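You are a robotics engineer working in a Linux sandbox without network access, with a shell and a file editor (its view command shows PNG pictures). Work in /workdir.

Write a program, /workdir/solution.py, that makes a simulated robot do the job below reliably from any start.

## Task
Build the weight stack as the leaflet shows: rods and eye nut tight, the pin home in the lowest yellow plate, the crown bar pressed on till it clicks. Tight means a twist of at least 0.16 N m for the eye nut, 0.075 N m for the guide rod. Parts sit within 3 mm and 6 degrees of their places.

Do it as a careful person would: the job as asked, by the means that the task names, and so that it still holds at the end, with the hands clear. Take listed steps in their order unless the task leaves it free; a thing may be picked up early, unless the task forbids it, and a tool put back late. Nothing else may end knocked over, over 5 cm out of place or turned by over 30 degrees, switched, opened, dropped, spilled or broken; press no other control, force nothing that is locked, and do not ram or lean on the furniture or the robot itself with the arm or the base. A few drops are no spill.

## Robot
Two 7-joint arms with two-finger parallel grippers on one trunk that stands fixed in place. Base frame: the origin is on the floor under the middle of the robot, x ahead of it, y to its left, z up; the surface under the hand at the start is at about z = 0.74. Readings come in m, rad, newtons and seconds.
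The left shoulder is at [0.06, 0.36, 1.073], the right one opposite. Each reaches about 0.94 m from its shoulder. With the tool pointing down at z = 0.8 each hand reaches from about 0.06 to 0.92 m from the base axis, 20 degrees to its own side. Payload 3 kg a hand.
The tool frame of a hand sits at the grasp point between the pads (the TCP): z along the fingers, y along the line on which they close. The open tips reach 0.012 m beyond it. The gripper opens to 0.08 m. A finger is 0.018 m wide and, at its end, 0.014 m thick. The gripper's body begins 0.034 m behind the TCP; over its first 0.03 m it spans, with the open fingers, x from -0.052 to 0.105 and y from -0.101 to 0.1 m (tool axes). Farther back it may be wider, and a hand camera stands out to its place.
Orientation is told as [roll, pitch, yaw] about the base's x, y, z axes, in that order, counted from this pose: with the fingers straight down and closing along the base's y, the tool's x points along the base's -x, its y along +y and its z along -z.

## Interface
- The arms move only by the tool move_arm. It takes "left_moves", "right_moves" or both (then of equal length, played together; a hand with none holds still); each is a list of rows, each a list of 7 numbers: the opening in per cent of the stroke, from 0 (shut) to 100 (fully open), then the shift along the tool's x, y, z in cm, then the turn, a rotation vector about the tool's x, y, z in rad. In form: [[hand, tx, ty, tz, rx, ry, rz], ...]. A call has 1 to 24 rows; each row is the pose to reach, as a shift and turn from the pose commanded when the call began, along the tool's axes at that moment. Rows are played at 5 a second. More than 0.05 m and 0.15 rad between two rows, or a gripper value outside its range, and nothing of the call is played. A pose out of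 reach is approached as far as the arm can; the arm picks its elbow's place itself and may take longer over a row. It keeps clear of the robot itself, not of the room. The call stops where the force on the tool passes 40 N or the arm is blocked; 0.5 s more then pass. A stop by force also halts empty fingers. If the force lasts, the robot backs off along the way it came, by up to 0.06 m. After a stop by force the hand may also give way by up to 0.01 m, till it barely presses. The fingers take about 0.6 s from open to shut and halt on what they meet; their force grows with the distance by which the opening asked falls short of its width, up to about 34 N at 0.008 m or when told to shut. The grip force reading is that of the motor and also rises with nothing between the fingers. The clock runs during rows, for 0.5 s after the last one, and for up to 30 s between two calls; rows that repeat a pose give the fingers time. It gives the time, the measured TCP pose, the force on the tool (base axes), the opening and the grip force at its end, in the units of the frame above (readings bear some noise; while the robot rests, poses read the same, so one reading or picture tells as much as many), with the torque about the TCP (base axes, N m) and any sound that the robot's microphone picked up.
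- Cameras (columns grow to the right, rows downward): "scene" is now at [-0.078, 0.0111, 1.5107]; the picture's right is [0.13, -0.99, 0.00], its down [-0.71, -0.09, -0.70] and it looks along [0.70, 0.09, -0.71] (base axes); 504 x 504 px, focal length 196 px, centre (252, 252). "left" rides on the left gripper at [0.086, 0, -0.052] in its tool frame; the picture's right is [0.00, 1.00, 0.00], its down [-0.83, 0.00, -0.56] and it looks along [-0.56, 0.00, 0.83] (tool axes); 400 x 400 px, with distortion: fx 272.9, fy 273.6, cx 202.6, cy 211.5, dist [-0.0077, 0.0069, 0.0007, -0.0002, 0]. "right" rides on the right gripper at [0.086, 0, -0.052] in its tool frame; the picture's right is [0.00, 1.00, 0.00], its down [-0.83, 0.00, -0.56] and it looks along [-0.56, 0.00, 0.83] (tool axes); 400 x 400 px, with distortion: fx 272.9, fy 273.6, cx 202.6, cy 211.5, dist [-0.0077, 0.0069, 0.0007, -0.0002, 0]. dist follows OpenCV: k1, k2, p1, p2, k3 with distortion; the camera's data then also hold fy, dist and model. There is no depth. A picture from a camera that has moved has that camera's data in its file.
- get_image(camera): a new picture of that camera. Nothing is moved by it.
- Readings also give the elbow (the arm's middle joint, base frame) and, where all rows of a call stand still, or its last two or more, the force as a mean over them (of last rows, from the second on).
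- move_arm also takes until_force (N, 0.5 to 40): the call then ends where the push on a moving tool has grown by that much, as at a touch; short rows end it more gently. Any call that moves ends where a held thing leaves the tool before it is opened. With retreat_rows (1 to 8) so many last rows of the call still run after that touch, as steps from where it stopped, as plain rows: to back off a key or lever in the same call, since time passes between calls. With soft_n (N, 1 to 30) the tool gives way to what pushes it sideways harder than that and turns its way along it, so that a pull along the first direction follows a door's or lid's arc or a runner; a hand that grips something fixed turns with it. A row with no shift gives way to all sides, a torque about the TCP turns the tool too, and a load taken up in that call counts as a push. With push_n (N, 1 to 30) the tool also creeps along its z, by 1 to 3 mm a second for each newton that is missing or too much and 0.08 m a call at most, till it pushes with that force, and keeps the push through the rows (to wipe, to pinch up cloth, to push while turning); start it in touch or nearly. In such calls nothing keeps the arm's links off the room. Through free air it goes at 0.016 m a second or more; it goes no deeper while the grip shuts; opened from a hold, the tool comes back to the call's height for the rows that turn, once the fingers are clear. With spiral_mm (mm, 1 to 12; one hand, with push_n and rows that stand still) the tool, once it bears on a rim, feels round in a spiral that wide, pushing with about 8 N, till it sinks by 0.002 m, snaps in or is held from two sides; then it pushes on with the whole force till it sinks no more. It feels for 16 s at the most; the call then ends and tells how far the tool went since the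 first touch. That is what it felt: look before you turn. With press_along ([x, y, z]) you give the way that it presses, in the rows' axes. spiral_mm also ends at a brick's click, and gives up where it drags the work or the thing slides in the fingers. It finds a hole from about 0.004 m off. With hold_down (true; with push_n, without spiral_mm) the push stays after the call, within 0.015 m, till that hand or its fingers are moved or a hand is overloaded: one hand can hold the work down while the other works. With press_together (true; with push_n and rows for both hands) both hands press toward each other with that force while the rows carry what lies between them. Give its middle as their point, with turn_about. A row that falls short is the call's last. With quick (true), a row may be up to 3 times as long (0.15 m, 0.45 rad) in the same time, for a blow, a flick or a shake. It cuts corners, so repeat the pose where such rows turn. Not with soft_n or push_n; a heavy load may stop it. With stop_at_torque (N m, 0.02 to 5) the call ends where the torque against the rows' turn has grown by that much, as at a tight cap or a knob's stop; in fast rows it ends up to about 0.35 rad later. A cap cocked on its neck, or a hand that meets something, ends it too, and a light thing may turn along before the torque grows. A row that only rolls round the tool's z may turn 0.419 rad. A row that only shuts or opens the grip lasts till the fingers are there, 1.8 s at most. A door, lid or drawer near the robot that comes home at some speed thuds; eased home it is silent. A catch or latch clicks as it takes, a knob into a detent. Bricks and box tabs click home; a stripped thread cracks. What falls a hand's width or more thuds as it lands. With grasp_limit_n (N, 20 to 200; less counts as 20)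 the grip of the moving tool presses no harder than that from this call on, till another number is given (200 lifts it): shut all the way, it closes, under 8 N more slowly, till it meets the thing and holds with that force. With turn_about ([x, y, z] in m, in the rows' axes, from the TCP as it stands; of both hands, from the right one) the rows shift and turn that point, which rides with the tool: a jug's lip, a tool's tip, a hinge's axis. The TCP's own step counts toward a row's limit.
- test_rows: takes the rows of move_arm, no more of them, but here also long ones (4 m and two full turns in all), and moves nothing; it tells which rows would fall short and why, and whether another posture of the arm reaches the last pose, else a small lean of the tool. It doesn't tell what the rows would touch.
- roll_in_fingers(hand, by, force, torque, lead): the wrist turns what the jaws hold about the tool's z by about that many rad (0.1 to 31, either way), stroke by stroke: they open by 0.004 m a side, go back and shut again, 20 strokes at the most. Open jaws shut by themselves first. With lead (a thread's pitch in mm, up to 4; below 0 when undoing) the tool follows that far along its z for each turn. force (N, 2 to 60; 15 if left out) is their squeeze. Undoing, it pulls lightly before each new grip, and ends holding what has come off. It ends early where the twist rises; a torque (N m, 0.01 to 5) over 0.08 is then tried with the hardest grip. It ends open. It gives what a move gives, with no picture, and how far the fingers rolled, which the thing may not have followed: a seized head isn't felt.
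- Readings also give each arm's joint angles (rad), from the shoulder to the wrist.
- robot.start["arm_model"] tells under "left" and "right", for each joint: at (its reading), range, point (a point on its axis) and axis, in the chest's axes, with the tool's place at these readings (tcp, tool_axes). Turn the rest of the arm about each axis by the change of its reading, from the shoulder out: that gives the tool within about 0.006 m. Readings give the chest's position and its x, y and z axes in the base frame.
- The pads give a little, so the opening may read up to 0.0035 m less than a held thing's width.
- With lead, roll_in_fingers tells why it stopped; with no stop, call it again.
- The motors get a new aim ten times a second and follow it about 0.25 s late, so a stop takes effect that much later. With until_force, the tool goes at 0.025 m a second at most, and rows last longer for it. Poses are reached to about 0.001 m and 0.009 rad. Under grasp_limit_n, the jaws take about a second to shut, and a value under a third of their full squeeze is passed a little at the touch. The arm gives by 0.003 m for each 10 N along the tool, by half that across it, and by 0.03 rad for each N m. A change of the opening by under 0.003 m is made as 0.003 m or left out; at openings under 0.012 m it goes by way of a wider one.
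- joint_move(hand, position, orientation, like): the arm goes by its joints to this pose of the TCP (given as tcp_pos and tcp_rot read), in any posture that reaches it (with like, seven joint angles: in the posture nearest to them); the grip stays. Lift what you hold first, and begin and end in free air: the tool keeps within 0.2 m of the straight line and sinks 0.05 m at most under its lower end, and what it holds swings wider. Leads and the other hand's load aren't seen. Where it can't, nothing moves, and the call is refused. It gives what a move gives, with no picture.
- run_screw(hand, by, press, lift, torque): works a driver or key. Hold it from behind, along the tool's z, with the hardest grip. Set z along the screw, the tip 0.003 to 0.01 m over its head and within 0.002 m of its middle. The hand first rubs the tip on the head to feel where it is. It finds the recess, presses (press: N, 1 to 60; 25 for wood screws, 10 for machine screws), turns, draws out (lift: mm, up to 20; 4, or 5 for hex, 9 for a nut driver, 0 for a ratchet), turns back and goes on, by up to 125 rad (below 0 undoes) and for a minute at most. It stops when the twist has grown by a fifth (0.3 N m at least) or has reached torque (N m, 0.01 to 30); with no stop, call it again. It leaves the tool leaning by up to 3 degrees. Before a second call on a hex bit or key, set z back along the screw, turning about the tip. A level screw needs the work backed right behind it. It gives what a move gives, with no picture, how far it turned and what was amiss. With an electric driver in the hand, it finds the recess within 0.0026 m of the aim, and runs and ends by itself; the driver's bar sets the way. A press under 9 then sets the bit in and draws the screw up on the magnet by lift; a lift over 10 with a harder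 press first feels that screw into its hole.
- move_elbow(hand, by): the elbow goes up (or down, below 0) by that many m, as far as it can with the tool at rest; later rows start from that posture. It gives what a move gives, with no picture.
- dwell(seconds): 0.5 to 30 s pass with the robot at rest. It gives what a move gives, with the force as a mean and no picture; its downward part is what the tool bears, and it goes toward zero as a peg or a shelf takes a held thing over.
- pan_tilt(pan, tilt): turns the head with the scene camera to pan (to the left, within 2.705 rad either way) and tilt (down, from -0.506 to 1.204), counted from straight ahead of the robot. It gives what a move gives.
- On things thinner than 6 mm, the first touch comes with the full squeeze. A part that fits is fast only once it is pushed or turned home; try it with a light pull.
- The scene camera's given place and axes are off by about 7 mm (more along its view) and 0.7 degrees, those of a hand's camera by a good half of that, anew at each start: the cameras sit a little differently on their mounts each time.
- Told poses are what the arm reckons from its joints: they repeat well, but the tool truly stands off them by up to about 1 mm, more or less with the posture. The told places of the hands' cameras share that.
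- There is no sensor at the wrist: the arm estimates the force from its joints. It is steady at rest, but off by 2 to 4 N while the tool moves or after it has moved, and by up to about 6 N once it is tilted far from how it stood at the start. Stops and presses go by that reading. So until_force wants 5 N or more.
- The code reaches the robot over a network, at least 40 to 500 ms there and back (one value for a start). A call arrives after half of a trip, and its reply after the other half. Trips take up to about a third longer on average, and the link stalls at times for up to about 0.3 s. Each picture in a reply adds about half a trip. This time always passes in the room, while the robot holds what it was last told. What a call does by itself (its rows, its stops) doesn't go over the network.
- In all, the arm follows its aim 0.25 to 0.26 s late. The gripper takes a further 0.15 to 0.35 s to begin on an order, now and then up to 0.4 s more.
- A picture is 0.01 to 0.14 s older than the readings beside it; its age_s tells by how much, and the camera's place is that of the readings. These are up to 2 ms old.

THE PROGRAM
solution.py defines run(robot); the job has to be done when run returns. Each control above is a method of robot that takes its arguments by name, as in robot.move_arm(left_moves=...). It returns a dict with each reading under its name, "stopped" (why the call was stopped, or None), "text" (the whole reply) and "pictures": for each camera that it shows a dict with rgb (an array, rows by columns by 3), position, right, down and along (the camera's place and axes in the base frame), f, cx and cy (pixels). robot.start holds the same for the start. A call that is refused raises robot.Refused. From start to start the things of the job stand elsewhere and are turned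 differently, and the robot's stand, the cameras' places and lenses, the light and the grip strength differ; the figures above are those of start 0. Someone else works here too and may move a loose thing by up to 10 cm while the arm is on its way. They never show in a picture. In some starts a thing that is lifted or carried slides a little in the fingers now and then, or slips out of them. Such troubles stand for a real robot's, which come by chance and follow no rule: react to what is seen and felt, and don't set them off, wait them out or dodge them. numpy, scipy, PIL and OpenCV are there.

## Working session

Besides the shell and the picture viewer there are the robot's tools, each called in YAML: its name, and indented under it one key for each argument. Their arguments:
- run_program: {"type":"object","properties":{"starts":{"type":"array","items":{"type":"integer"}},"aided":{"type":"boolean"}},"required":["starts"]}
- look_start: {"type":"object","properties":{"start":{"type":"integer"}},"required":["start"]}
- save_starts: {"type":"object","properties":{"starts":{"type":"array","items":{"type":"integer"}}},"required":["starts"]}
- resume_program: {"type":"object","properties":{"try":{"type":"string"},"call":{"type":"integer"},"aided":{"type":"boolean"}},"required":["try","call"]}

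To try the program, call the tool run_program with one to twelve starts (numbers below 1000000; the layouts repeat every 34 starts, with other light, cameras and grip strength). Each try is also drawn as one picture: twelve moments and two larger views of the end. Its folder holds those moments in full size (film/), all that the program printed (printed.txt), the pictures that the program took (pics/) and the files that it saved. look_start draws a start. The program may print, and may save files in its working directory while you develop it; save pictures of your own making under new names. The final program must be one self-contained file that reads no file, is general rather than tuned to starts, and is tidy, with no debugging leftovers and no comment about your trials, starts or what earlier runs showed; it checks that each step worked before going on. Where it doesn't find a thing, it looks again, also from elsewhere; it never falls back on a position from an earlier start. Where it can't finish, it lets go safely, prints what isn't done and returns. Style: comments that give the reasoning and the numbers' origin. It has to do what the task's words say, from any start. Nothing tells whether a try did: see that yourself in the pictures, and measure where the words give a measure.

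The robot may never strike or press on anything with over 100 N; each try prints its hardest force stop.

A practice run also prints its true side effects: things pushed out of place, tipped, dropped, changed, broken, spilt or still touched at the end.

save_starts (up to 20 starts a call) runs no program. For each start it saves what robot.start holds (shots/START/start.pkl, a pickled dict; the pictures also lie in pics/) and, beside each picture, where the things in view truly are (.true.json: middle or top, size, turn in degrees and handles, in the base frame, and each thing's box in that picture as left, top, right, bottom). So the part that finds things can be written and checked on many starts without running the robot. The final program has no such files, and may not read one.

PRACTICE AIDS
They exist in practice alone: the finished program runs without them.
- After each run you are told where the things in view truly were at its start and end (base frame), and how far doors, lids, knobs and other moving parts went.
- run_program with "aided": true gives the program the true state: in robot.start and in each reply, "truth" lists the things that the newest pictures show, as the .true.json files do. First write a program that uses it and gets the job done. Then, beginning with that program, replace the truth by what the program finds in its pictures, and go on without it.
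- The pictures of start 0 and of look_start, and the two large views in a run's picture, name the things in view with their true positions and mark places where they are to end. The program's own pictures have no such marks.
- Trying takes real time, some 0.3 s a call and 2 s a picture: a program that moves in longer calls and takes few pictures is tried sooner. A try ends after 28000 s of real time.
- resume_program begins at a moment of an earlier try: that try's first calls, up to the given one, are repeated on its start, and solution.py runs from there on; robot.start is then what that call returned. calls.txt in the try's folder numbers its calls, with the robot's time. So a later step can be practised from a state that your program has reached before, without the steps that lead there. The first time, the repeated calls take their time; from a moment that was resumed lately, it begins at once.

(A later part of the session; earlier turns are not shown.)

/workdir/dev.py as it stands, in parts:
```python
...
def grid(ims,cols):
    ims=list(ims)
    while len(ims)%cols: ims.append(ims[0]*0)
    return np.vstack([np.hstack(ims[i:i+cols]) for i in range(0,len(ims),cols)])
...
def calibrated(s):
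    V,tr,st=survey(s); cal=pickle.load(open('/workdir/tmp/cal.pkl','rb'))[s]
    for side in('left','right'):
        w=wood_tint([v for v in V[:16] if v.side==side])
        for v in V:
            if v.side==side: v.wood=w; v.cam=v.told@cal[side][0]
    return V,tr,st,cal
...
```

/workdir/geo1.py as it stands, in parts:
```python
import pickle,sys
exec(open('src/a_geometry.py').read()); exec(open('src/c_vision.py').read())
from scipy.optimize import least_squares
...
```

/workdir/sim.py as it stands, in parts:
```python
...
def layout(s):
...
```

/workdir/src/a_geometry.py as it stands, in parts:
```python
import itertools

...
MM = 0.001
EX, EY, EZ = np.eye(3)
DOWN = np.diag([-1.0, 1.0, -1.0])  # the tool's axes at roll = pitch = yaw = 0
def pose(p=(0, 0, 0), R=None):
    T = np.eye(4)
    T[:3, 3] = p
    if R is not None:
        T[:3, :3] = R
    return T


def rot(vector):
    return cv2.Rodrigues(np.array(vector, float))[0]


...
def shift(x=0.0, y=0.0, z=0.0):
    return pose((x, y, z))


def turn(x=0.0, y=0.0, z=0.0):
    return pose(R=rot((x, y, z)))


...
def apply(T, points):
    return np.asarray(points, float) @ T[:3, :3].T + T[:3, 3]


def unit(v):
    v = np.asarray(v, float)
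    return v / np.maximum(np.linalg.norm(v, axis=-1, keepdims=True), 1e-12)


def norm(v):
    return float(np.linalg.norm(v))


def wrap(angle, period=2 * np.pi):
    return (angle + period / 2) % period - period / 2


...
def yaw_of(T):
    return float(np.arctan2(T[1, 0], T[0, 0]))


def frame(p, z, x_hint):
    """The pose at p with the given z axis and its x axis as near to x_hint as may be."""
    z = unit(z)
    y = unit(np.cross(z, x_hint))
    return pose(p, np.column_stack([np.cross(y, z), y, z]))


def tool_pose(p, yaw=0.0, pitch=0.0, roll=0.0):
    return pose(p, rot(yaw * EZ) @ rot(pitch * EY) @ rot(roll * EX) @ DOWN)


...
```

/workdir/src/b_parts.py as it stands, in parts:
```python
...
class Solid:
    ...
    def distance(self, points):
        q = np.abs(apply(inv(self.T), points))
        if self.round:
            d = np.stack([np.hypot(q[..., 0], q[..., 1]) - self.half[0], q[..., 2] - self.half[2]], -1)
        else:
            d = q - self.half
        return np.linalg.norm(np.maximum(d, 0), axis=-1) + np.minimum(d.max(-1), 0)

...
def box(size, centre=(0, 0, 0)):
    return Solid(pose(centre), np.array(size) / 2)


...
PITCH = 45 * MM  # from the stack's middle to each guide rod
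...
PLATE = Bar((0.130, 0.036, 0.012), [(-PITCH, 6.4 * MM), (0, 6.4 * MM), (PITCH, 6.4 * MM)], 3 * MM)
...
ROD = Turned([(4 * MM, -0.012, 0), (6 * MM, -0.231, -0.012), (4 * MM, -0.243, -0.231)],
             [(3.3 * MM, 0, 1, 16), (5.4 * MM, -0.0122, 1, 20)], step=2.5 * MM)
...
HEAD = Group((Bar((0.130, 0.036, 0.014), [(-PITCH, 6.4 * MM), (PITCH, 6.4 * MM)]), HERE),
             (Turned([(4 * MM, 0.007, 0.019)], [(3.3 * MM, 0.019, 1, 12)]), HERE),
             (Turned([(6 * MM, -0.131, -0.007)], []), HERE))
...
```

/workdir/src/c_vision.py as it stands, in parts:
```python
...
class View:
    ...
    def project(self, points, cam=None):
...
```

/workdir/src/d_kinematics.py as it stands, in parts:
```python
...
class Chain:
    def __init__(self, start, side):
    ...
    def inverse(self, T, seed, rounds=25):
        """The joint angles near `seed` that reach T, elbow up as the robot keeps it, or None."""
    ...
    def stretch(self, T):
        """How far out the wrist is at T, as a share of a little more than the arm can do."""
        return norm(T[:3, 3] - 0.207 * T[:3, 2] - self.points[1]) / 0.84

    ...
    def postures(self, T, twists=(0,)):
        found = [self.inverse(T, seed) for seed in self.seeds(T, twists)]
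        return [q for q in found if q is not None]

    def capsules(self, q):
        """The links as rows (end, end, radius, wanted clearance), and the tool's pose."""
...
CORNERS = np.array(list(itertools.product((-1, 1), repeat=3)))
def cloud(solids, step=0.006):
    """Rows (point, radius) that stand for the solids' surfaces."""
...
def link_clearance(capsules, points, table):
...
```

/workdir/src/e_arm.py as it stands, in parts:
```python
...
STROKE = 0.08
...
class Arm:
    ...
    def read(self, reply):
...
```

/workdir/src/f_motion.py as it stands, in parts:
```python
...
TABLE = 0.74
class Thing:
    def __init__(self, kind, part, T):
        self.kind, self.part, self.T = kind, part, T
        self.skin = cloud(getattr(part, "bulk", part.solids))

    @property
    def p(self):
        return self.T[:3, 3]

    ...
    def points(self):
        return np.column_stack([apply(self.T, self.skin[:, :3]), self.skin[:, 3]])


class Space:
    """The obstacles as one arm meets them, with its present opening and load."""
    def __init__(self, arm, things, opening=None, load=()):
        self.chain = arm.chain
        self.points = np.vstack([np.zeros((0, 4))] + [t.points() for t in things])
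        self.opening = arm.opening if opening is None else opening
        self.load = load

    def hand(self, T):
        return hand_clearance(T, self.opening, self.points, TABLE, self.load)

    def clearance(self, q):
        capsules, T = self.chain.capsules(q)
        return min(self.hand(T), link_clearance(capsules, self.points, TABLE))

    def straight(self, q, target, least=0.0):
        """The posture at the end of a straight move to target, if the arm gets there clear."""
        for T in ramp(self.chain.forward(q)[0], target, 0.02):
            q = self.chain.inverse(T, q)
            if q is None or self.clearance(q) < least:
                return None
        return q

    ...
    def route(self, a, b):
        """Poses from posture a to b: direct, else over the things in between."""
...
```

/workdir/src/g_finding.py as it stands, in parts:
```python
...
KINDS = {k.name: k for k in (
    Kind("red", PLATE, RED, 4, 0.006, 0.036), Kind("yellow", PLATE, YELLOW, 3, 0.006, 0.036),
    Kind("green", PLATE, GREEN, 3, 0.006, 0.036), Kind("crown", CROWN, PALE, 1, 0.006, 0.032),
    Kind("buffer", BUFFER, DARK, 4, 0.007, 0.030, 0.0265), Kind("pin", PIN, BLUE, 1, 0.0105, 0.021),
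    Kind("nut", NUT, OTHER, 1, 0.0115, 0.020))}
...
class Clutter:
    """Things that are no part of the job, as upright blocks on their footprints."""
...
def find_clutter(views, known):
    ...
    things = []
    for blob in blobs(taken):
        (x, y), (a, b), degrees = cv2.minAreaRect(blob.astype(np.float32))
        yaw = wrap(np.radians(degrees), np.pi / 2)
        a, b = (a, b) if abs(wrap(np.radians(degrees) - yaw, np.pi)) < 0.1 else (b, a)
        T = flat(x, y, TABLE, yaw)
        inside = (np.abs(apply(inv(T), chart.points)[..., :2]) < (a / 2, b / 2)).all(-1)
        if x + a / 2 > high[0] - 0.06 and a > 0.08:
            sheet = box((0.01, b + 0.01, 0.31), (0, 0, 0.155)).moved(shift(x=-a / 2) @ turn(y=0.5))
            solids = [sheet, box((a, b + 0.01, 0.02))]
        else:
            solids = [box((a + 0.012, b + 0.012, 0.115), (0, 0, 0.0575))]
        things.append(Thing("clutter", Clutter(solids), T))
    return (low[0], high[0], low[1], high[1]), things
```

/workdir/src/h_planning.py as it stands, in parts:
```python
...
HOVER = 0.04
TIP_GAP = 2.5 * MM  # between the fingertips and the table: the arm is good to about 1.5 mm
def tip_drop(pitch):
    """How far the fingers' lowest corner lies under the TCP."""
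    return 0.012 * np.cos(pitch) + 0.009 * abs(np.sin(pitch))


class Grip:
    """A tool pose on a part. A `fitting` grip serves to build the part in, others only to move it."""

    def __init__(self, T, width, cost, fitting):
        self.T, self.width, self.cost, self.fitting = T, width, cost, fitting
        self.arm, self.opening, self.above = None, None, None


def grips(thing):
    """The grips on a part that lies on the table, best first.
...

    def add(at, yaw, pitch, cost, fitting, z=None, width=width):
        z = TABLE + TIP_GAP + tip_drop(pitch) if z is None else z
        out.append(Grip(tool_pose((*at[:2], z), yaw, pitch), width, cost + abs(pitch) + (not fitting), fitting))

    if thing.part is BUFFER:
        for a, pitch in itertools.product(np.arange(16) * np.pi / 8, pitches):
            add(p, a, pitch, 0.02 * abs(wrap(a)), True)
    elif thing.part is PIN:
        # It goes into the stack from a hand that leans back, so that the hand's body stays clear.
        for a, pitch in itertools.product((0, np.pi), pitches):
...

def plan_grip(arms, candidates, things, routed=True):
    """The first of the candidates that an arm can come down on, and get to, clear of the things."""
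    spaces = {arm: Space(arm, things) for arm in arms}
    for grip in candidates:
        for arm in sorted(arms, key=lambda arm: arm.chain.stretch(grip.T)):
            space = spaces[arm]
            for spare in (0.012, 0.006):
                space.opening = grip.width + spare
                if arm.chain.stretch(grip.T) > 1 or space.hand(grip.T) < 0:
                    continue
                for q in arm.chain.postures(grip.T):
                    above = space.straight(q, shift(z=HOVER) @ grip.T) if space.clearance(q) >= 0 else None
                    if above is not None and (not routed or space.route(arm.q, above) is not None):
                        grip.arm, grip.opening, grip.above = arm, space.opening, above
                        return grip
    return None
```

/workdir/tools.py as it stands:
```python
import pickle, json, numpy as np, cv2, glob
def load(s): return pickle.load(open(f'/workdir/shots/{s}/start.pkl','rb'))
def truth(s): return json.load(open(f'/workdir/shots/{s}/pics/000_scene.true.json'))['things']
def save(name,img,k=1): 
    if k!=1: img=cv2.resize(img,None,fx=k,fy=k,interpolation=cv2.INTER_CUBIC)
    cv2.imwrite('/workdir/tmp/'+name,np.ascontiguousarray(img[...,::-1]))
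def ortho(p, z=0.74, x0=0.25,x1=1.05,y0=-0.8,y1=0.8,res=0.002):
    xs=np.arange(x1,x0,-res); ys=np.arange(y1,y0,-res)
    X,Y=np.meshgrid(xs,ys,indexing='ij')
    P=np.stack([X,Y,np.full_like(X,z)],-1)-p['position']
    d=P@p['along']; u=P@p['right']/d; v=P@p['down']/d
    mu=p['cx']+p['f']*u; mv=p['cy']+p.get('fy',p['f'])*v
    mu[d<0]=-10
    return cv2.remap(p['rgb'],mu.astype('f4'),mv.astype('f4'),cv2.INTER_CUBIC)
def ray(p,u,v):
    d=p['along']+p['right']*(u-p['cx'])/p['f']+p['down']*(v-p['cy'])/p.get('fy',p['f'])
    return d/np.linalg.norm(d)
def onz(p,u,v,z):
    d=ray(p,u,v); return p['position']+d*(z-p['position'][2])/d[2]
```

View /workdir/tmp/a.png

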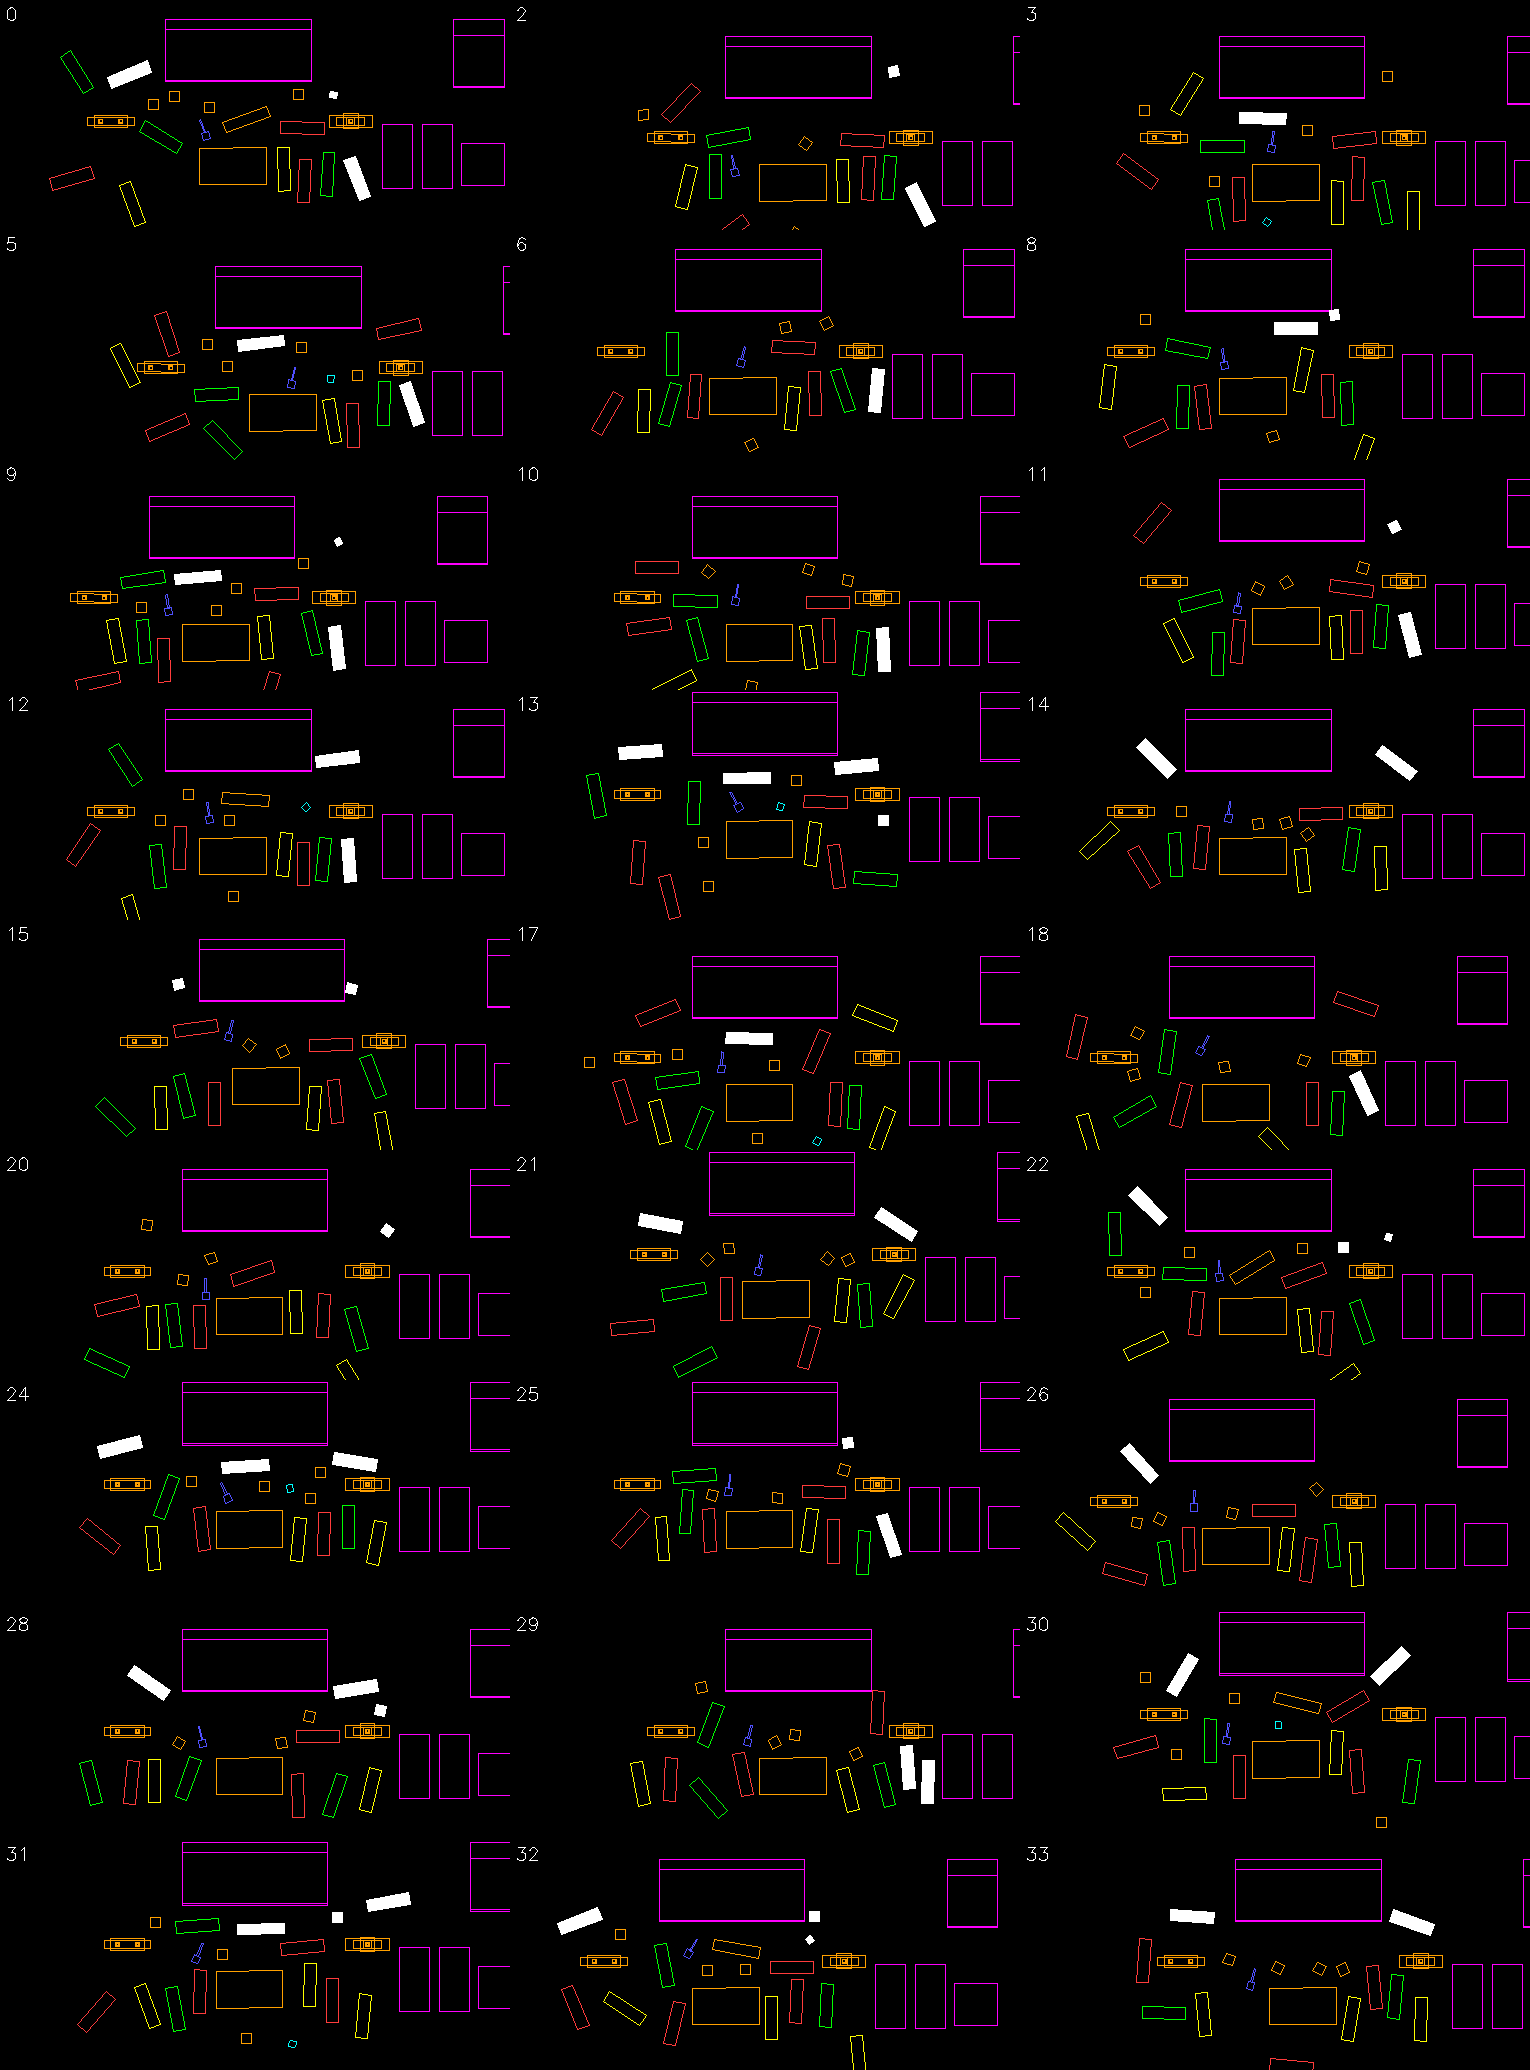

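```bash
cd /workdir; cat > tmp/p2.py <<'EOF'
exec(open('dev.py').read())
ims=[]
for s in (0,13):
    V,tr,st,cal=calibrated(s); b=cal['left'][1][:3,3]
    W,tb=pickle.load(open(f'tmp/w{s}.pkl','rb')); cl=[(t,so) for k,t,so in W if k=='clutter']
    for k in ((6,13,5) if s==0 else (6,13,10)):
        v=V[k]; im=cv2.resize(v.rgb,None,fx=1.3,fy=1.3)
        for t,so in cl:
            for T,h in so:
                c=apply(t@T,CORNERS*h)
                for i in range(8):
                    for j in range(i):
                        if (CORNERS[i]!=CORNERS[j]).sum()==1:
                            P=np.linspace(c[i],c[j],20); P=P[(P-v.eye)@v.cam[:3,2]>.05]
                            if len(P)>1: cv2.polylines(im,[(v.project(P)*1.3).astype('i4')],False,(255,0,255),1)
        ims.append(np.ascontiguousarray(im[::-1,::-1]))
save('a.png',grid(ims,3))
EOF
python3 tmp/p2.py
```

```text
(no output)
```

View /workdir/tmp/a.png

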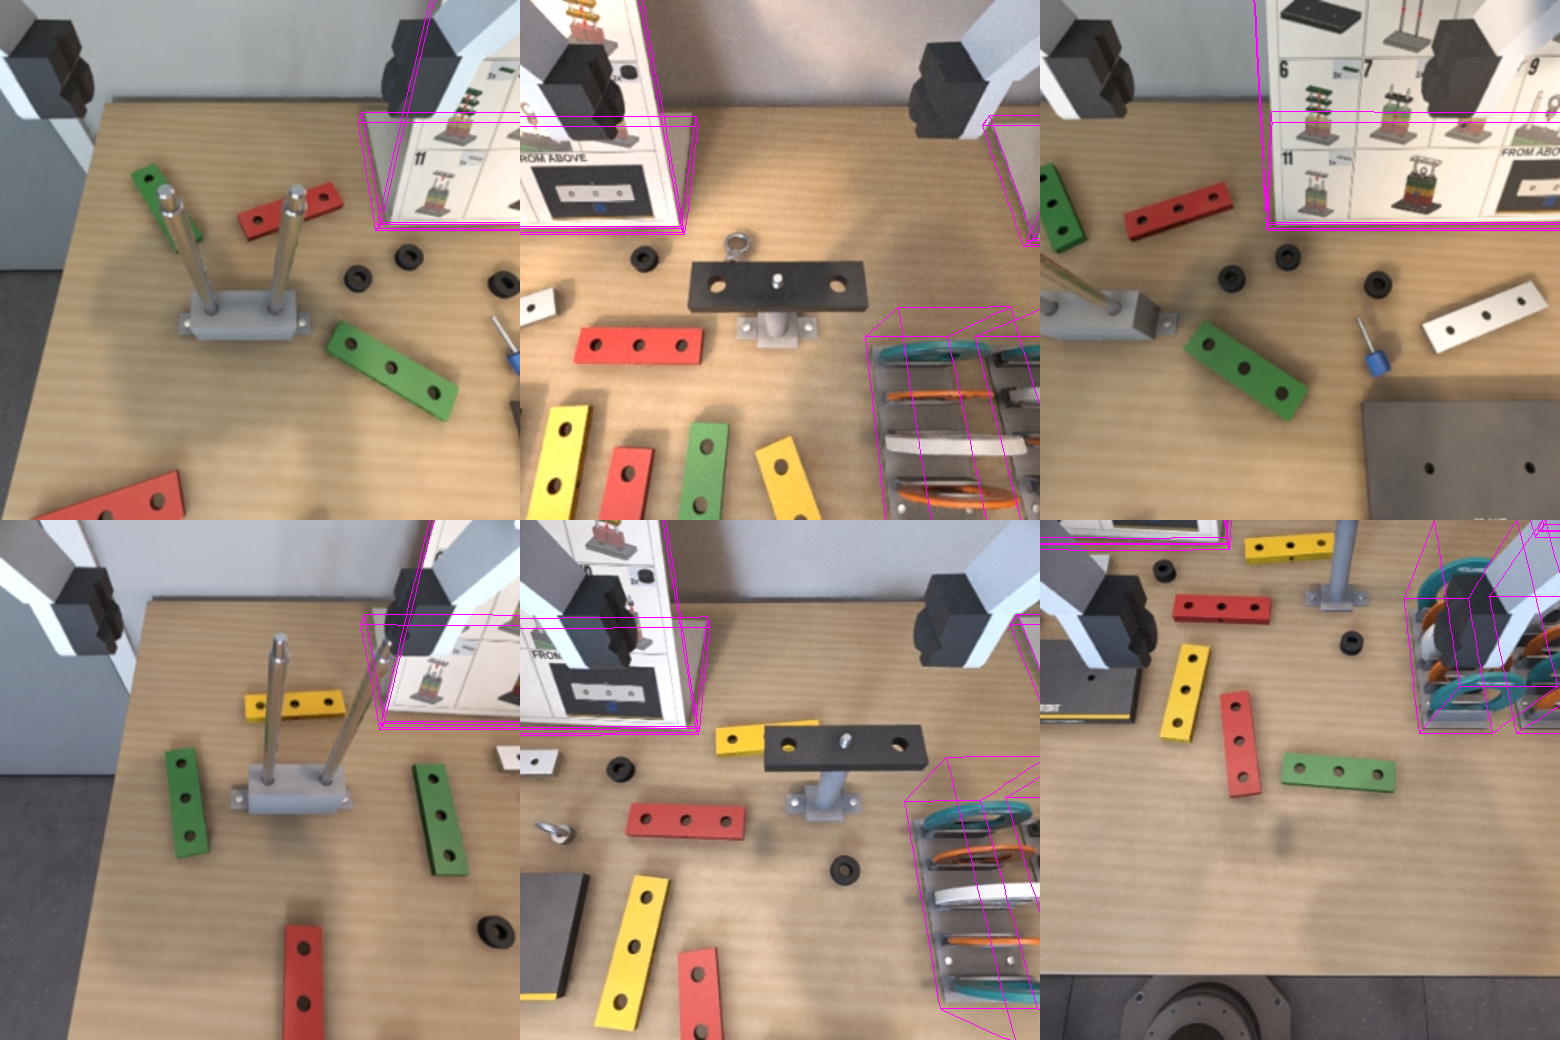

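```bash
cd /workdir; python3 - <<'EOF'
s=open('src/g_finding.py').read()
s=s.replace('''            sheet = box((0.01, b + 0.01, 0.31), (0, 0, 0.155)).moved(shift(x=-a / 2) @ turn(y=0.5))
            solids = [sheet, box((a, b + 0.01, 0.02))]''','''            solids = [box((0.1, b + 0.004, 0.31), (0.05, 0, 0.155)).moved(shift(x=-a / 2 - 0.003) @ turn(y=0.5))]''')
s=s.replace("box((a + 0.012, b + 0.012, 0.115), (0, 0, 0.0575))","box((a + 0.006, b + 0.006, 0.115), (0, 0, 0.0575))")
open('src/g_finding.py','w').write(s)
s=open('src/f_motion.py').read()
s=s.replace('''        self.skin = cloud(getattr(part, "bulk", part.solids))
''','''        self.skin = cloud(getattr(part, "bulk", part.solids), 0.012 if kind == "clutter" else 0.006)
        self.built = False  # in its place in the stack

    def at(self, T):
        """The same thing imagined at another pose."""
        twin = copy.copy(self)
        twin.T = T
        return twin
''')
s=s.replace('''        self.points = np.vstack([np.zeros((0, 4))] + [t.points() for t in things])
''','''        self.points = np.vstack([np.zeros((0, 4))] + [t.points() for t in things])
        self.points = self.points[self.points[:, 2] > TABLE + 2 * MM]
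''')
open('src/f_motion.py','w').write(s)
s=open('src/a_geometry.py').read()
s=s.replace("import itertools","import copy\nimport heapq\nimport itertools")
open('src/a_geometry.py','w').write(s)
s=open('src/d_kinematics.py').read()
s=s.replace('''as a share of a little more than the arm can do."""
        return norm(T[:3, 3] - 0.207 * T[:3, 2] - self.points[1]) / 0.84''','''as a share of the most that the arm can do."""
        return norm(T[:3, 3] - 0.207 * T[:3, 2] - self.points[1]) / 0.805''')
open('src/d_kinematics.py','w').write(s)
s=open('src/h_planning.py').read()
s=s.replace("    def __init__(self, T, width, cost, fitting):\n        self.T, self.width, self.cost, self.fitting = T, width, cost, fitting","    def __init__(self, T, openings, cost, fitting):\n        self.T, self.openings, self.cost, self.fitting = T, openings, cost, fitting")
s=s.replace('''    def add(at, yaw, pitch, cost, fitting, z=None, width=width):
        z = TABLE + TIP_GAP + tip_drop(pitch) if z is None else z
        out.append(Grip(tool_pose((*at[:2], z), yaw, pitch), width, cost + abs(pitch) + (not fitting), fitting))
''','''    def add(at, yaw, pitch, cost, fitting, z=None, width=width):
        T = tool_pose((*at[:2], TABLE + TIP_GAP + tip_drop(pitch) if z is None else z), yaw, pitch)
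        cost += abs(pitch) + 2 * (not fitting)
        out.append(Grip(T, (width + 0.012, width + 0.006), cost, fitting))
        if z is None:
            # Wide open and to one side: the closing jaws then slide the part over to the middle.
            aside = (STROKE - width) / 2 - 0.003
            out.extend(Grip(T @ shift(y=y), (STROKE,), cost + 0.5, fitting) for y in (-aside, aside))
''')
a=s.index("def plan_grip")
s=s[:a]+'''def plan_grip(arms, candidates, things, routed=True):
    """The first of the candidates that an arm can come down on, and get to, clear of the things."""
    spaces = {arm: Space(arm, things) for arm in arms}
    for grip in candidates:
        for arm in sorted(arms, key=lambda arm: arm.chain.stretch(grip.T)):
            space = spaces[arm]
            for space.opening in grip.openings:
                if arm.chain.stretch(grip.T) > 1 or space.hand(grip.T) < 0:
                    continue
                for q in arm.chain.postures(grip.T):
                    above = space.straight(q, shift(z=HOVER) @ grip.T) if space.clearance(q) >= 0 else None
                    if above is not None and (not routed or space.route(arm.q, above) is not None):
                        grip.arm, grip.opening, grip.above = arm, space.opening, above
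                        return grip
                break
    return None


def presses(arm, thing):
    """Tool poses that set the shut fingertips on top of a part, to drag it; the handiest first."""
    out = []
    tips = CORNERS[CORNERS[:, 2] > 0] * (0.009, 0.014, 0.012)
    outward = np.arctan2(*(thing.p - arm.chain.points[1])[1::-1])
    places = (0, 0.028, -0.028, 0.055, -0.055) if isinstance(thing.part, Bar) else (0,)
    leans = [(0, 0)] + list(itertools.product((0.3, 0.55, 0.8), (0, 0.5, -0.5, 1, -1, 1.6, -1.6)))
    for x, (lean, way), spin in itertools.product(places, leans, np.arange(8) * np.pi / 4):
        R = rot((outward + way) * EZ) @ rot(-lean * EY) @ rot(spin * EZ) @ DOWN
        corners = tips @ R.T
        touching = corners[corners[:, 2] < corners[:, 2].min() + MM].mean(0)
        T = pose(np.append(apply(thing.T, x * EX)[:2], thing.top) - touching, R)
        if arm.chain.stretch(T) < 1:
            out.append(Grip(T, (0,), 12 * abs(x) + 0.3 * lean + 0.1 * abs(way) + 0.2 * abs(np.sin(2 * spin)), False))
    return out


def plan_drag(arms, thing, things, table):
    """A press on the part, with a path along the table that ends where a hand can grip it.

    Where no press gets that far, the path ends as near to the robot as it can.
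    """
    step = 0.02
    spaces = {arm: Space(arm, things, 0) for arm in arms}
    around = spaces[arms[0]].points
    around = around[(around[:, 2] < thing.top + 0.01) & (np.linalg.norm(around[:, :3] - thing.p, axis=1) < 0.36)]

    def offset(node):
        return shift(step * node[0], step * node[1])

    @functools.cache
    def room(node):
        moved = thing.at(offset(node) @ thing.T)
        gaps = [(s.distance(around[:, :3]) - around[:, 3]).min(initial=1) for s in moved.solids()]
        return min(*gaps, moved.p[0] - table[0] - 0.07, table[3] - moved.p[1] - 0.07)

    @functools.cache
    def grippable(node):
        moved = thing.at(offset(node) @ thing.T)
        return plan_grip(arms, grips(moved), things + [moved], False) is not None

    def out_of_reach(node):
        return min(norm((thing.p + offset(node)[:3, 3] - arm.chain.points[1])[:2]) for arm in arms)

    def paths(space, press, q):
        """Shortest first, every path on which part and arm stay clear."""
        queue, seen = [(0, [(0, 0)], q)], {(0, 0)}
        while queue:
            length, path, q = heapq.heappop(queue)
            yield path
            for d in itertools.product((-1, 0, 1), repeat=2):
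                node = (path[-1][0] + d[0], path[-1][1] + d[1])
                if node in seen or length > 10 or room(node) < min(0.008, room(path[-1])):
                    continue
                seen.add(node)
                T = offset(node) @ press.T
                there = space.chain.inverse(T, q) if space.chain.stretch(T) < 1 and space.hand(T) >= 0 else None
                if there is not None and space.clearance(there) >= 0:
                    heapq.heappush(queue, (length + np.hypot(*d), path + [node], there))

    usable, best = 0, None
    for arm, press in sorted(((arm, g) for arm in arms for g in presses(arm, thing)), key=lambda c: c[1].cost):
        if spaces[arm].hand(press.T) < 0 or plan_grip([arm], [press], things) is None:
            continue
        for path in paths(spaces[arm], press, arm.chain.inverse(press.T, press.above)):
            if len(path) > 2 and grippable(path[-2]) and grippable(path[-1]):
                return press, [offset(node) @ press.T for node in path[1:]]
            if out_of_reach(path[-1]) < (best[0] if best else out_of_reach((0, 0)) - 0.015):
                best = out_of_reach(path[-1]), press, [offset(node) @ press.T for node in path[1:]]
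        usable += 1
        if usable == 12:
            break
    return best and best[1:] + ('partial',)
'''
open('src/h_planning.py','w').write(s)
s=open('src/a_geometry.py').read()
s=s.replace("import heapq","import functools\nimport heapq")
open('src/a_geometry.py','w').write(s)
EOF
python3 tmp/t6.py >/dev/null
cat > tmp/p1.py <<'EOF'
exec(open('sim.py').read())
ims=[]
for s in map(int,sys.argv[1:]):
    t0=time.time(); arms,W,tb=layout(s); B=W[0].T
    fixed=[t for t in W if t.kind not in KINDS]
    norods=[t for t in fixed if t.kind!='rod']
    later=norods+[Thing('rod',ROD,B@shift(x,0,.241)) for x in(-PITCH,PITCH)]+[Thing('stack',Clutter([box((.13,.036,.15),(0,0,.084))]),B)]
    nohead=[t for t in later if t.kind!='head']
    o=[]; mark=[]
    for t in W:
        if t.kind not in KINDS: continue
        if plan_grip(arms,grips(t),later+[t]) or plan_grip(arms,grips(t),fixed+[t]): continue
        tag=''
        if t.kind in('nut','buffer','crown','pin') and plan_grip(arms,grips(t),nohead+[t]): o.append(t.kind[:3]+':H'); continue
        for nm,w in(('E',fixed),('L',later),('H',nohead)):
            d=plan_drag(arms,t,w,tb)
            if d: tag+=nm+('p' if len(d)==3 else '')+str(len(d[1]))
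            if d and len(d)==2: break
        o.append(t.kind[:3]+':'+(tag or '!'))
    print(s,*o,round(time.time()-t0),flush=True)
EOF
(python3 tmp/p1.py $(seq 0 2 33) > tmp/o1.txt 2>&1 &  python3 tmp/p1.py $(seq 1 2 33) > tmp/o2.txt 2>&1; wait); cat tmp/o1.txt tmp/o2.txt
```

```text
0 nut:Ep11Lp11H6 9
2 5
4 3
6 yel:E3 7
8 red:E2 2
10 3
12 red:H10 5
14 gre:E3 5
16 3
18 yel:E2 5
20 buf:H 5
22 red:L2 nut:Ep3Lp3H9 13
24 red:H2 gre:L6 9
26 3
28 yel:E5 5
30 yel:H3 gre:L9 6
32 gre:E3 buf:H2 nut:H 6
1 4
3 3
5 yel:E2 cro:E2 5
7 2
9 nut:H 4
11 buf:H2 5
13 yel:H4 yel:L9 buf:H 8
15 buf:L2 buf:! 3
17 3
19 3
21 red:H3 yel:E3 7
23 2
25 yel:E2 buf:H2 6
27 5
29 red:E2 5
31 gre:Hp1 buf:H 4
33 red:E2 gre:E2 10
```

```bash
cd /workdir; python3 - <<'EOF'
s=open('src/h_planning.py').read()
a=s.index("def presses"); b=s.index("def plan_drag")
s=s[:a]+'''def presses(arm, thing):
    """Tool poses that set the shut fingertips, or one open finger, on top of a part to drag it."""
    out, top = [], thing.top
    outward = np.arctan2(*(thing.p - arm.chain.points[1])[1::-1])
    places = (0, 0.028, -0.028, 0.055, -0.055) if isinstance(thing.part, Bar) else (0,)
    leans = [(0, 0)] + list(itertools.product((0.15, 0.3, 0.45, 0.6, 0.8), (0, 0.5, -0.5, 1, -1, 1.6, -1.6)))
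    for (lean, way), spin, finger in itertools.product(leans, np.arange(12) * np.pi / 6, (0, 1, -1)):
        R = rot((outward + way) * EZ) @ rot(-lean * EY) @ rot(spin * EZ) @ DOWN
        tips = CORNERS[1::2] * (0.009, 0.007 if finger else 0.014, 0.012) + finger * (STROKE / 2 + 0.007) * EY
        corners = tips @ R.T
        touching = corners[corners[:, 2] < corners[:, 2].min() + MM].mean(0)
        for x in places:
            T = pose(np.append(apply(thing.T, x * EX)[:2], top) - touching, R)
            if arm.chain.stretch(T) < 1:
                cost = 12 * abs(x) + 0.3 * lean + 0.1 * abs(way) + 0.1 * abs(np.sin(2 * spin)) + 0.2 * abs(finger)
                out.append(Grip(T, (STROKE * abs(finger),), cost, False))
    return out


'''+s[b:]
s=s.replace('''        if spaces[arm].hand(press.T) < 0 or plan_grip''','''        spaces[arm].opening = press.openings[0]
        if spaces[arm].hand(shift(z=-0.004) @ press.T) < 0 or plan_grip''')
open('src/h_planning.py','w').write(s)
EOF
(python3 tmp/p1.py 0 12 13 21 22 > tmp/o1.txt 2>&1 &  python3 tmp/p1.py 24 30 31 15 > tmp/o2.txt 2>&1; wait); cat tmp/o1.txt tmp/o2.txt
```

```text
0 nut:Ep10Lp10H6 16
12 red:Ep8Lp8H3 11
13 yel:E3 yel:L9 buf:H 9
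21 red:H3 yel:E3 15
22 red:E5 nut:Ep3Lp3H9 15
24 red:H2 gre:L7 22
30 yel:H4 gre:L9 12
31 gre:Hp2 buf:H 12
15 buf:L2 buf:H2 7
```

```bash
cd /workdir; cat > tmp/p3.py <<'EOF'
exec(open('sim.py').read())
for s,kind in ((12,'red'),(21,'red'),(24,'red'),(30,'yellow'),(31,'green')):
    arms,W,tb=layout(s); A=arms[1]
    t=max((t for t in W if t.kind==kind and t.p[1]<-.1),key=lambda t:t.p[0]); H=W[1]
    print(s,'rel',(t.p-H.p)[:2].round(3),round(np.degrees(wrap(yaw_of(t.T),np.pi))),'r',round(norm((t.p-A.chain.points[1])[:2]),3))
    fixed=[t for t in W if t.kind not in KINDS and t.kind!='rod']
    res=[]
    S=Space(A,fixed); Sn=Space(A,[x for x in fixed if x is not H])
    for g in presses(A,t):
        S.opening=Sn.opening=g.openings[0]; h=S.hand(g.T)
        if h<-.01: continue
        for q in A.chain.postures(g.T):
            cp,T=A.chain.capsules(q); ls=[link_clearance(cp[k:k+1],S.points,TABLE) for k in range(len(cp))]
            res.append((min(h,*ls),h,int(np.argmin(ls)),min(ls),round(np.degrees(np.arccos(-T[2,2]))),g.openings[0],g.cost))
    for r in sorted(res)[::-1][:3]: print('   ',np.array(r).round(3))
    o=[]
    for a in (.5,1.,1.57,2.1,2.6):
        d=plan_drag(arms,t,[x for x in fixed if x is not H]+[H.at(H.T@turn(z=a))],tb); o.append(d and (len(d[1]),len(d)))
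    print('  turned',o)
EOF
python3 tmp/p3.py
```

```text
12 rel [0.156 0.04 ] -83 r 0.855
    [ 0.004  0.005  4.     0.004 26.     0.08   1.182]
    [-0.    -0.     4.     0.001 17.     0.08   1.05 ]
    [-0.001  0.002  4.    -0.001 26.     0.08   1.182]
  turned [None, (6, 2), (1, 3), None, None]
21 rel [ 0.09  -0.006] 57 r 0.825
    [-0.    -0.     5.     0.006  9.     0.08   1.092]
    [-0.003  0.011  3.    -0.003  9.     0.08   0.718]
    [-0.003  0.011  5.    -0.003 26.     0.08   0.522]
  turned [None, None, None, None, None]
24 rel [0.067 0.037] 81 r 0.808
    [0.009 0.012 5.    0.009 9.    0.08  1.092]
    [0.009 0.009 5.    0.009 9.    0.08  1.092]
    [0.007 0.01  5.    0.007 9.    0.08  0.955]
  turned [(5, 2), (2, 2), (2, 2), None, None]
30 rel [0.146 0.041] -46 r 0.882
    [ 0.003  0.012  5.     0.003 17.     0.08   1.137]
    [ 0.     0.     5.     0.014 46.     0.08   1.287]
    [ 0.     0.     5.     0.014 46.     0.08   1.287]
  turned [None, (3, 2), (4, 2), None, (3, 2)]
31 rel [ 0.127 -0.063] -80 r 0.861
    [ 0.     0.     4.     0.006 46.     0.08   0.627]
    [-0.012 -0.005  4.    -0.012 34.     0.     0.653]
    [-0.012 -0.005  4.    -0.012 34.     0.     0.653]
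  turned [None, None, None, None, None]
```

```bash
cd /workdir; python3 - <<'EOF'
s=open('src/h_planning.py').read()
s=s.replace("                out.append(Grip(T, (STROKE * abs(finger),), cost, False))","                out.append(Grip(T, (STROKE * abs(finger),), cost, False))\n                out[-1].along = x")
a=s.index("def plan_drag")
s=s[:a]+'''def towed(T, along, step):
    """Where a part at T ends when its point `along` from the middle is dragged by `step`.

    A bar swings in like a trailer whose axle lies beyond its middle, at (length squared / 12) / along.
    """
    if along == 0:
        return pose(step) @ T
    hitch, axle = apply(T, along * EX) + step, apply(T, -(0.13 ** 2 / 12) / along * EX)
    way = unit(hitch - axle) * np.sign(along)
    return frame(hitch - along * way, EZ, way)


def plan_drag(arms, thing, things, table):
    """A press on the part, and the tool's path to where a hand can grip the part.

    Where no press gets that far, the path ends with the part as near to the robot as may be.
    """
    spaces = {arm: Space(arm, things) for arm in arms}
    around = spaces[arms[0]].points
    around = around[(around[:, 2] < thing.top + 0.01) & (np.linalg.norm(around[:, :3] - thing.p, axis=1) < 0.36)]
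    known = {}

    def room(T):
        gaps = [(s.distance(around[:, :3]) - around[:, 3]).min(initial=1) for s in thing.at(T).solids()]
        return min(*gaps, T[0, 3] - table[0] - 0.07, table[3] - T[1, 3] - 0.07, 0.008)

    def grippable(T):
        key = round(T[0, 3] / 0.012), round(T[1, 3] / 0.012), round(yaw_of(T) / 0.2)
        if key not in known:
            known[key] = plan_grip(arms, grips(thing.at(T)), things + [thing.at(T)], False) is not None
        return known[key]

    def far(T):
        ends = apply(T, np.outer((-1, 1), 0.05 * EX) if isinstance(thing.part, Bar) else np.zeros((1, 3)))
        return min(norm((end - arm.chain.points[1])[:2]) for arm in arms for end in ends)

    def paths(space, press):
        """Shortest first, the paths (tool pose, part pose) on which both stay clear."""
        queue = [(0, (0, 0), [(press.T, thing.T)], space.chain.inverse(press.T, press.above))]
        seen = {(0, 0)}
        while queue:
            length, node, path, q = heapq.heappop(queue)
            yield path
            for d in sorted(itertools.product((-1, 0, 1), repeat=2), key=norm):
                ahead, step = (node[0] + d[0], node[1] + d[1]), 0.015 * np.array([*d, 0])
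                tool, part = pose(step) @ path[-1][0], towed(path[-1][1], press.along, step)
                if ahead in seen or length > 0.2 or room(part) < room(path[-1][1]):
                    continue
                seen.add(ahead)
                there = space.chain.inverse(tool, q) if space.chain.stretch(tool) < 1 and space.hand(tool) >= 0 else None
                if there is not None and space.clearance(there) >= 0:
                    heapq.heappush(queue, (length + norm(step), ahead, path + [(tool, part)], there))

    best, tried = (far(thing.T) - 0.015, None), 0
    for arm, press in sorted(((arm, g) for arm in arms for g in presses(arm, thing)), key=lambda c: c[1].cost):
        spaces[arm].opening = press.openings[0]
        if spaces[arm].hand(shift(z=-0.004) @ press.T) < 0 or plan_grip([arm], [press], things) is None:
            continue
        for path in paths(spaces[arm], press):
            tried += 1
            if len(path) > 2 and grippable(path[-2][1]) and grippable(path[-1][1]):
                return press, path[1:], True
            if far(path[-1][1]) < best[0]:
                best = far(path[-1][1]), (press, path[1:], False)
        if tried > 1500:
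            break
    return best[1]
'''
open('src/h_planning.py','w').write(s)
s=open('tmp/p1.py').read()
s=s.replace("""            d=plan_drag(arms,t,w,tb)
            if d: tag+=nm+('p' if len(d)==3 else '')+str(len(d[1]))
            if d and len(d)==2: break""","""            u=t
            for leg in range(3):
                d=plan_drag(arms,u,w,tb)
                if d: tag+=nm+('p' if not d[2] else '')+str(len(d[1])); u=u.at(d[1][-1][1])
                if not d or d[2]: break
            if d and d[2]: break""")
open('tmp/p1.py','w').write(s)
EOF
(python3 tmp/p1.py 0 12 13 21 22 > tmp/o1.txt 2>&1 &  python3 tmp/p1.py 24 30 31 15 > tmp/o2.txt 2>&1; wait); cat tmp/o1.txt tmp/o2.txt
```

```text
0 nut:Ep11E2 21
12 red:Ep10E2 7
13 yel:E3 yel:L7 buf:H 10
21 red:H2 yel:E4 16
22 red:E6 nut:Ep6Lp6H11 41
24 red:E3 gre:L9 14
30 yel:H4 gre:L12 14
31 gre:H9 buf:H 11
15 buf:L2 buf:H4 6
```

```bash
cd /workdir
grep -h -A3 -m3 "left the tool\|as much as was asked" runs/0{09,10,11,12,13,14,15,16,17,18,19,20}_*/printed.txt | cut -c1-420 | head -12; head -5 runs/020_start0/calls.txt | cut -c1-200; grep -c . runs/023_start0/calls.txt; grep -m2 image runs/023_start0/calls.txt; grep -h "twist" runs/007*/printed.txt | cut -c1-600 | head -3; cat exp3.py | head -30
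```

```text
   !! [486.6] left p=[0.8743 0.5666 0.7669] F=[ 0.8  1.7 -0.4] stopped in row 5 (left hand): the force on the tool changed by as much as was asked; the commanded pose now lies on the row's line, as far along as the tool got
[486.6] touch l p=[0.8743 0.5666 0.7669] rot=[0.003, 0.548, -2.878] F=[ 0.8  1.7 -0.4] M=[-0.09  0.19 -0.12] w=0.0 gf=23.9 stopped in row 5 (left hand): the force on the tool changed by as much as was asked; the commanded pose now lies on the row's line, as far along as the tool got
[488.0] press l p=[0.8732 0.5663 0.7668] rot=[0.003, 0.55, -2.878] F=[0.77 1.74 2.7 ] M=[-0.13  0.21 -0.15] w=0.0 gf=24.5
   !! [490.2] left p=[0.8347 0.5575 0.7697] F=[ 0.7  0.5 -1. ] stops so far: 1, the hardest at 45 N stopped in row 9 (left hand): the force on the tool passed its limit at 45 N (the readings are from after the stop); the commanded pose is now the measured one
[490.2] dragged l p=[0.8347 0.5575 0.7697] rot=[0.007, 0.533, -2.862] F=[ 0.7  0.5 -1. ] M=[ 0.02  0.14 -0.21] w=0.0006 gf=0.2 stops so far: 1, the hardest at 45 N stopped in row 9 (left hand): the force on the tool passed its limit at 45 N (the readings are from after the stop); the commanded pose is now the measured one
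--
   !! [441.1] left p=[0.6087 0.1554 0.9903] F=[-1.7  0.3 -0.8] stopped in row 8 (left hand): the force on the tool changed by as much as was asked; the commanded pose now lies on the row's line, as far along as the tool got
pick buf3 right 0.2 0.0275 4.5 [-0.54 -0.43 -2.49]
   !! [465.9] right p=[0.6096 0.068  0.9945] F=[ 0.6 -0.6 -0.5] stopped in row 8 (right hand): the force on the tool changed by as much as was asked; the commanded pose now lies on the row's line, as far along as the tool got
pick red0 right 0 0.0358 34.1 [-1.11  0.17 -4.47]
  assist left [1.51 0.6  0.23] False
   !! [532.4] left p=[0.5724 0.5924 0.8002] F=[-0.86  1.08  0.08] stopped in row 5 (left hand): the held thing left the tool; the commanded pose is now the measured one
1 1.8 s move_arm
2 3.2 s move_arm
3 6.9 s move_arm
4 8.1 s move_arm
5 9.3 s move_arm
70
8 11.0 s get_image
10 13.3 s get_image
[200.5] roll l p=[0.6102 0.0649 0.9672] rot=[-0.002, -0.005, -3.086] F=[-0.71  1.64 -0.37] M=[ 0.03  0.11 -0.05] w=0.0198 gf=0.0 fingers rolled: 2.356 strokes: 3 stopped: the twist at the wrist rose to the torque asked for
[406.9] roll l p=[0.6092 0.1556 0.969 ] rot=[0.0, -0.009, -2.028] F=[-1.   -0.08 -0.7 ] M=[0.06 0.01 0.07] w=0.0208 gf=0.0 fingers rolled: 1.955 strokes: 3 stopped: the twist at the wrist rose to the torque asked for
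def run(robot):
    L,R=arms(robot); W=world0()
    park(R,W)
    for A,name,y in((L,'buf2',.155),(R,'buf3',.065)):
        if not pick(A,W,name,.045,.0285,yaws=np.arange(12)*np.pi/6): return
        A.look()
        O=flat(.61,y,1.003,A.sign*np.pi/2); h=A.held.copy()
        O=O@turn(z=-yaw_of(tool_pose((0,0,0),np.pi)@h))@inv(h)
        travel(A,W,shift(z=.02)@O); A.go(O); A.settle(O); A.look()
        A.by((0,0,-.04),step=.004,until_force=6); say(A,'down'); A.look()
        A.jaws(.04); say(A,'open'); A.load=[]; A.by((0,0,.07)); park(A,W)
    for A,B,name,level in((L,R,'red1',0),(R,L,'red0',1)):
        s=B.sign; t=np.radians(15); zz=np.array([0,-s*np.cos(t),-np.sin(t)])
        H=frame((.61,.11+s*.058,.963),zz,EZ)
        B.grip=.05; travel(B,W,shift(y=s*.09)@H); say(B,'standby')
        pick(A,W,name,.055,0)
        O=over(A,W,flat(.61,.11,1.003,np.pi/2)); travel(A,W,shift(z=.02)@O); A.go(O); A.settle(O); A.look(); B.look()
        A.by((0,0,-.044),step=.004,until_force=6); say(A,'down'); B.look()
        B.go(H,step=.015); say(B,'in'); B.look(); A.look()
        B.jaws(0); say(B,'shut'); say(A)
        A.jaws(.05); A.load=[]; A.by((0,0,.08)); say(A,'left'); B.read(robot.dwell(seconds=.5)); say(B); B.look()
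        B.by((0,0,.792+level*.012-.963),step=.02,hold=2); say(B,'lowered'); B.look()
        B.jaws(.05); say(B,'open'); B.by((0,s*.05,.02)); B.look(); tru(robot.get_image(camera=B.side),'red','buffer')
        park(A,W); park(B,W)
```

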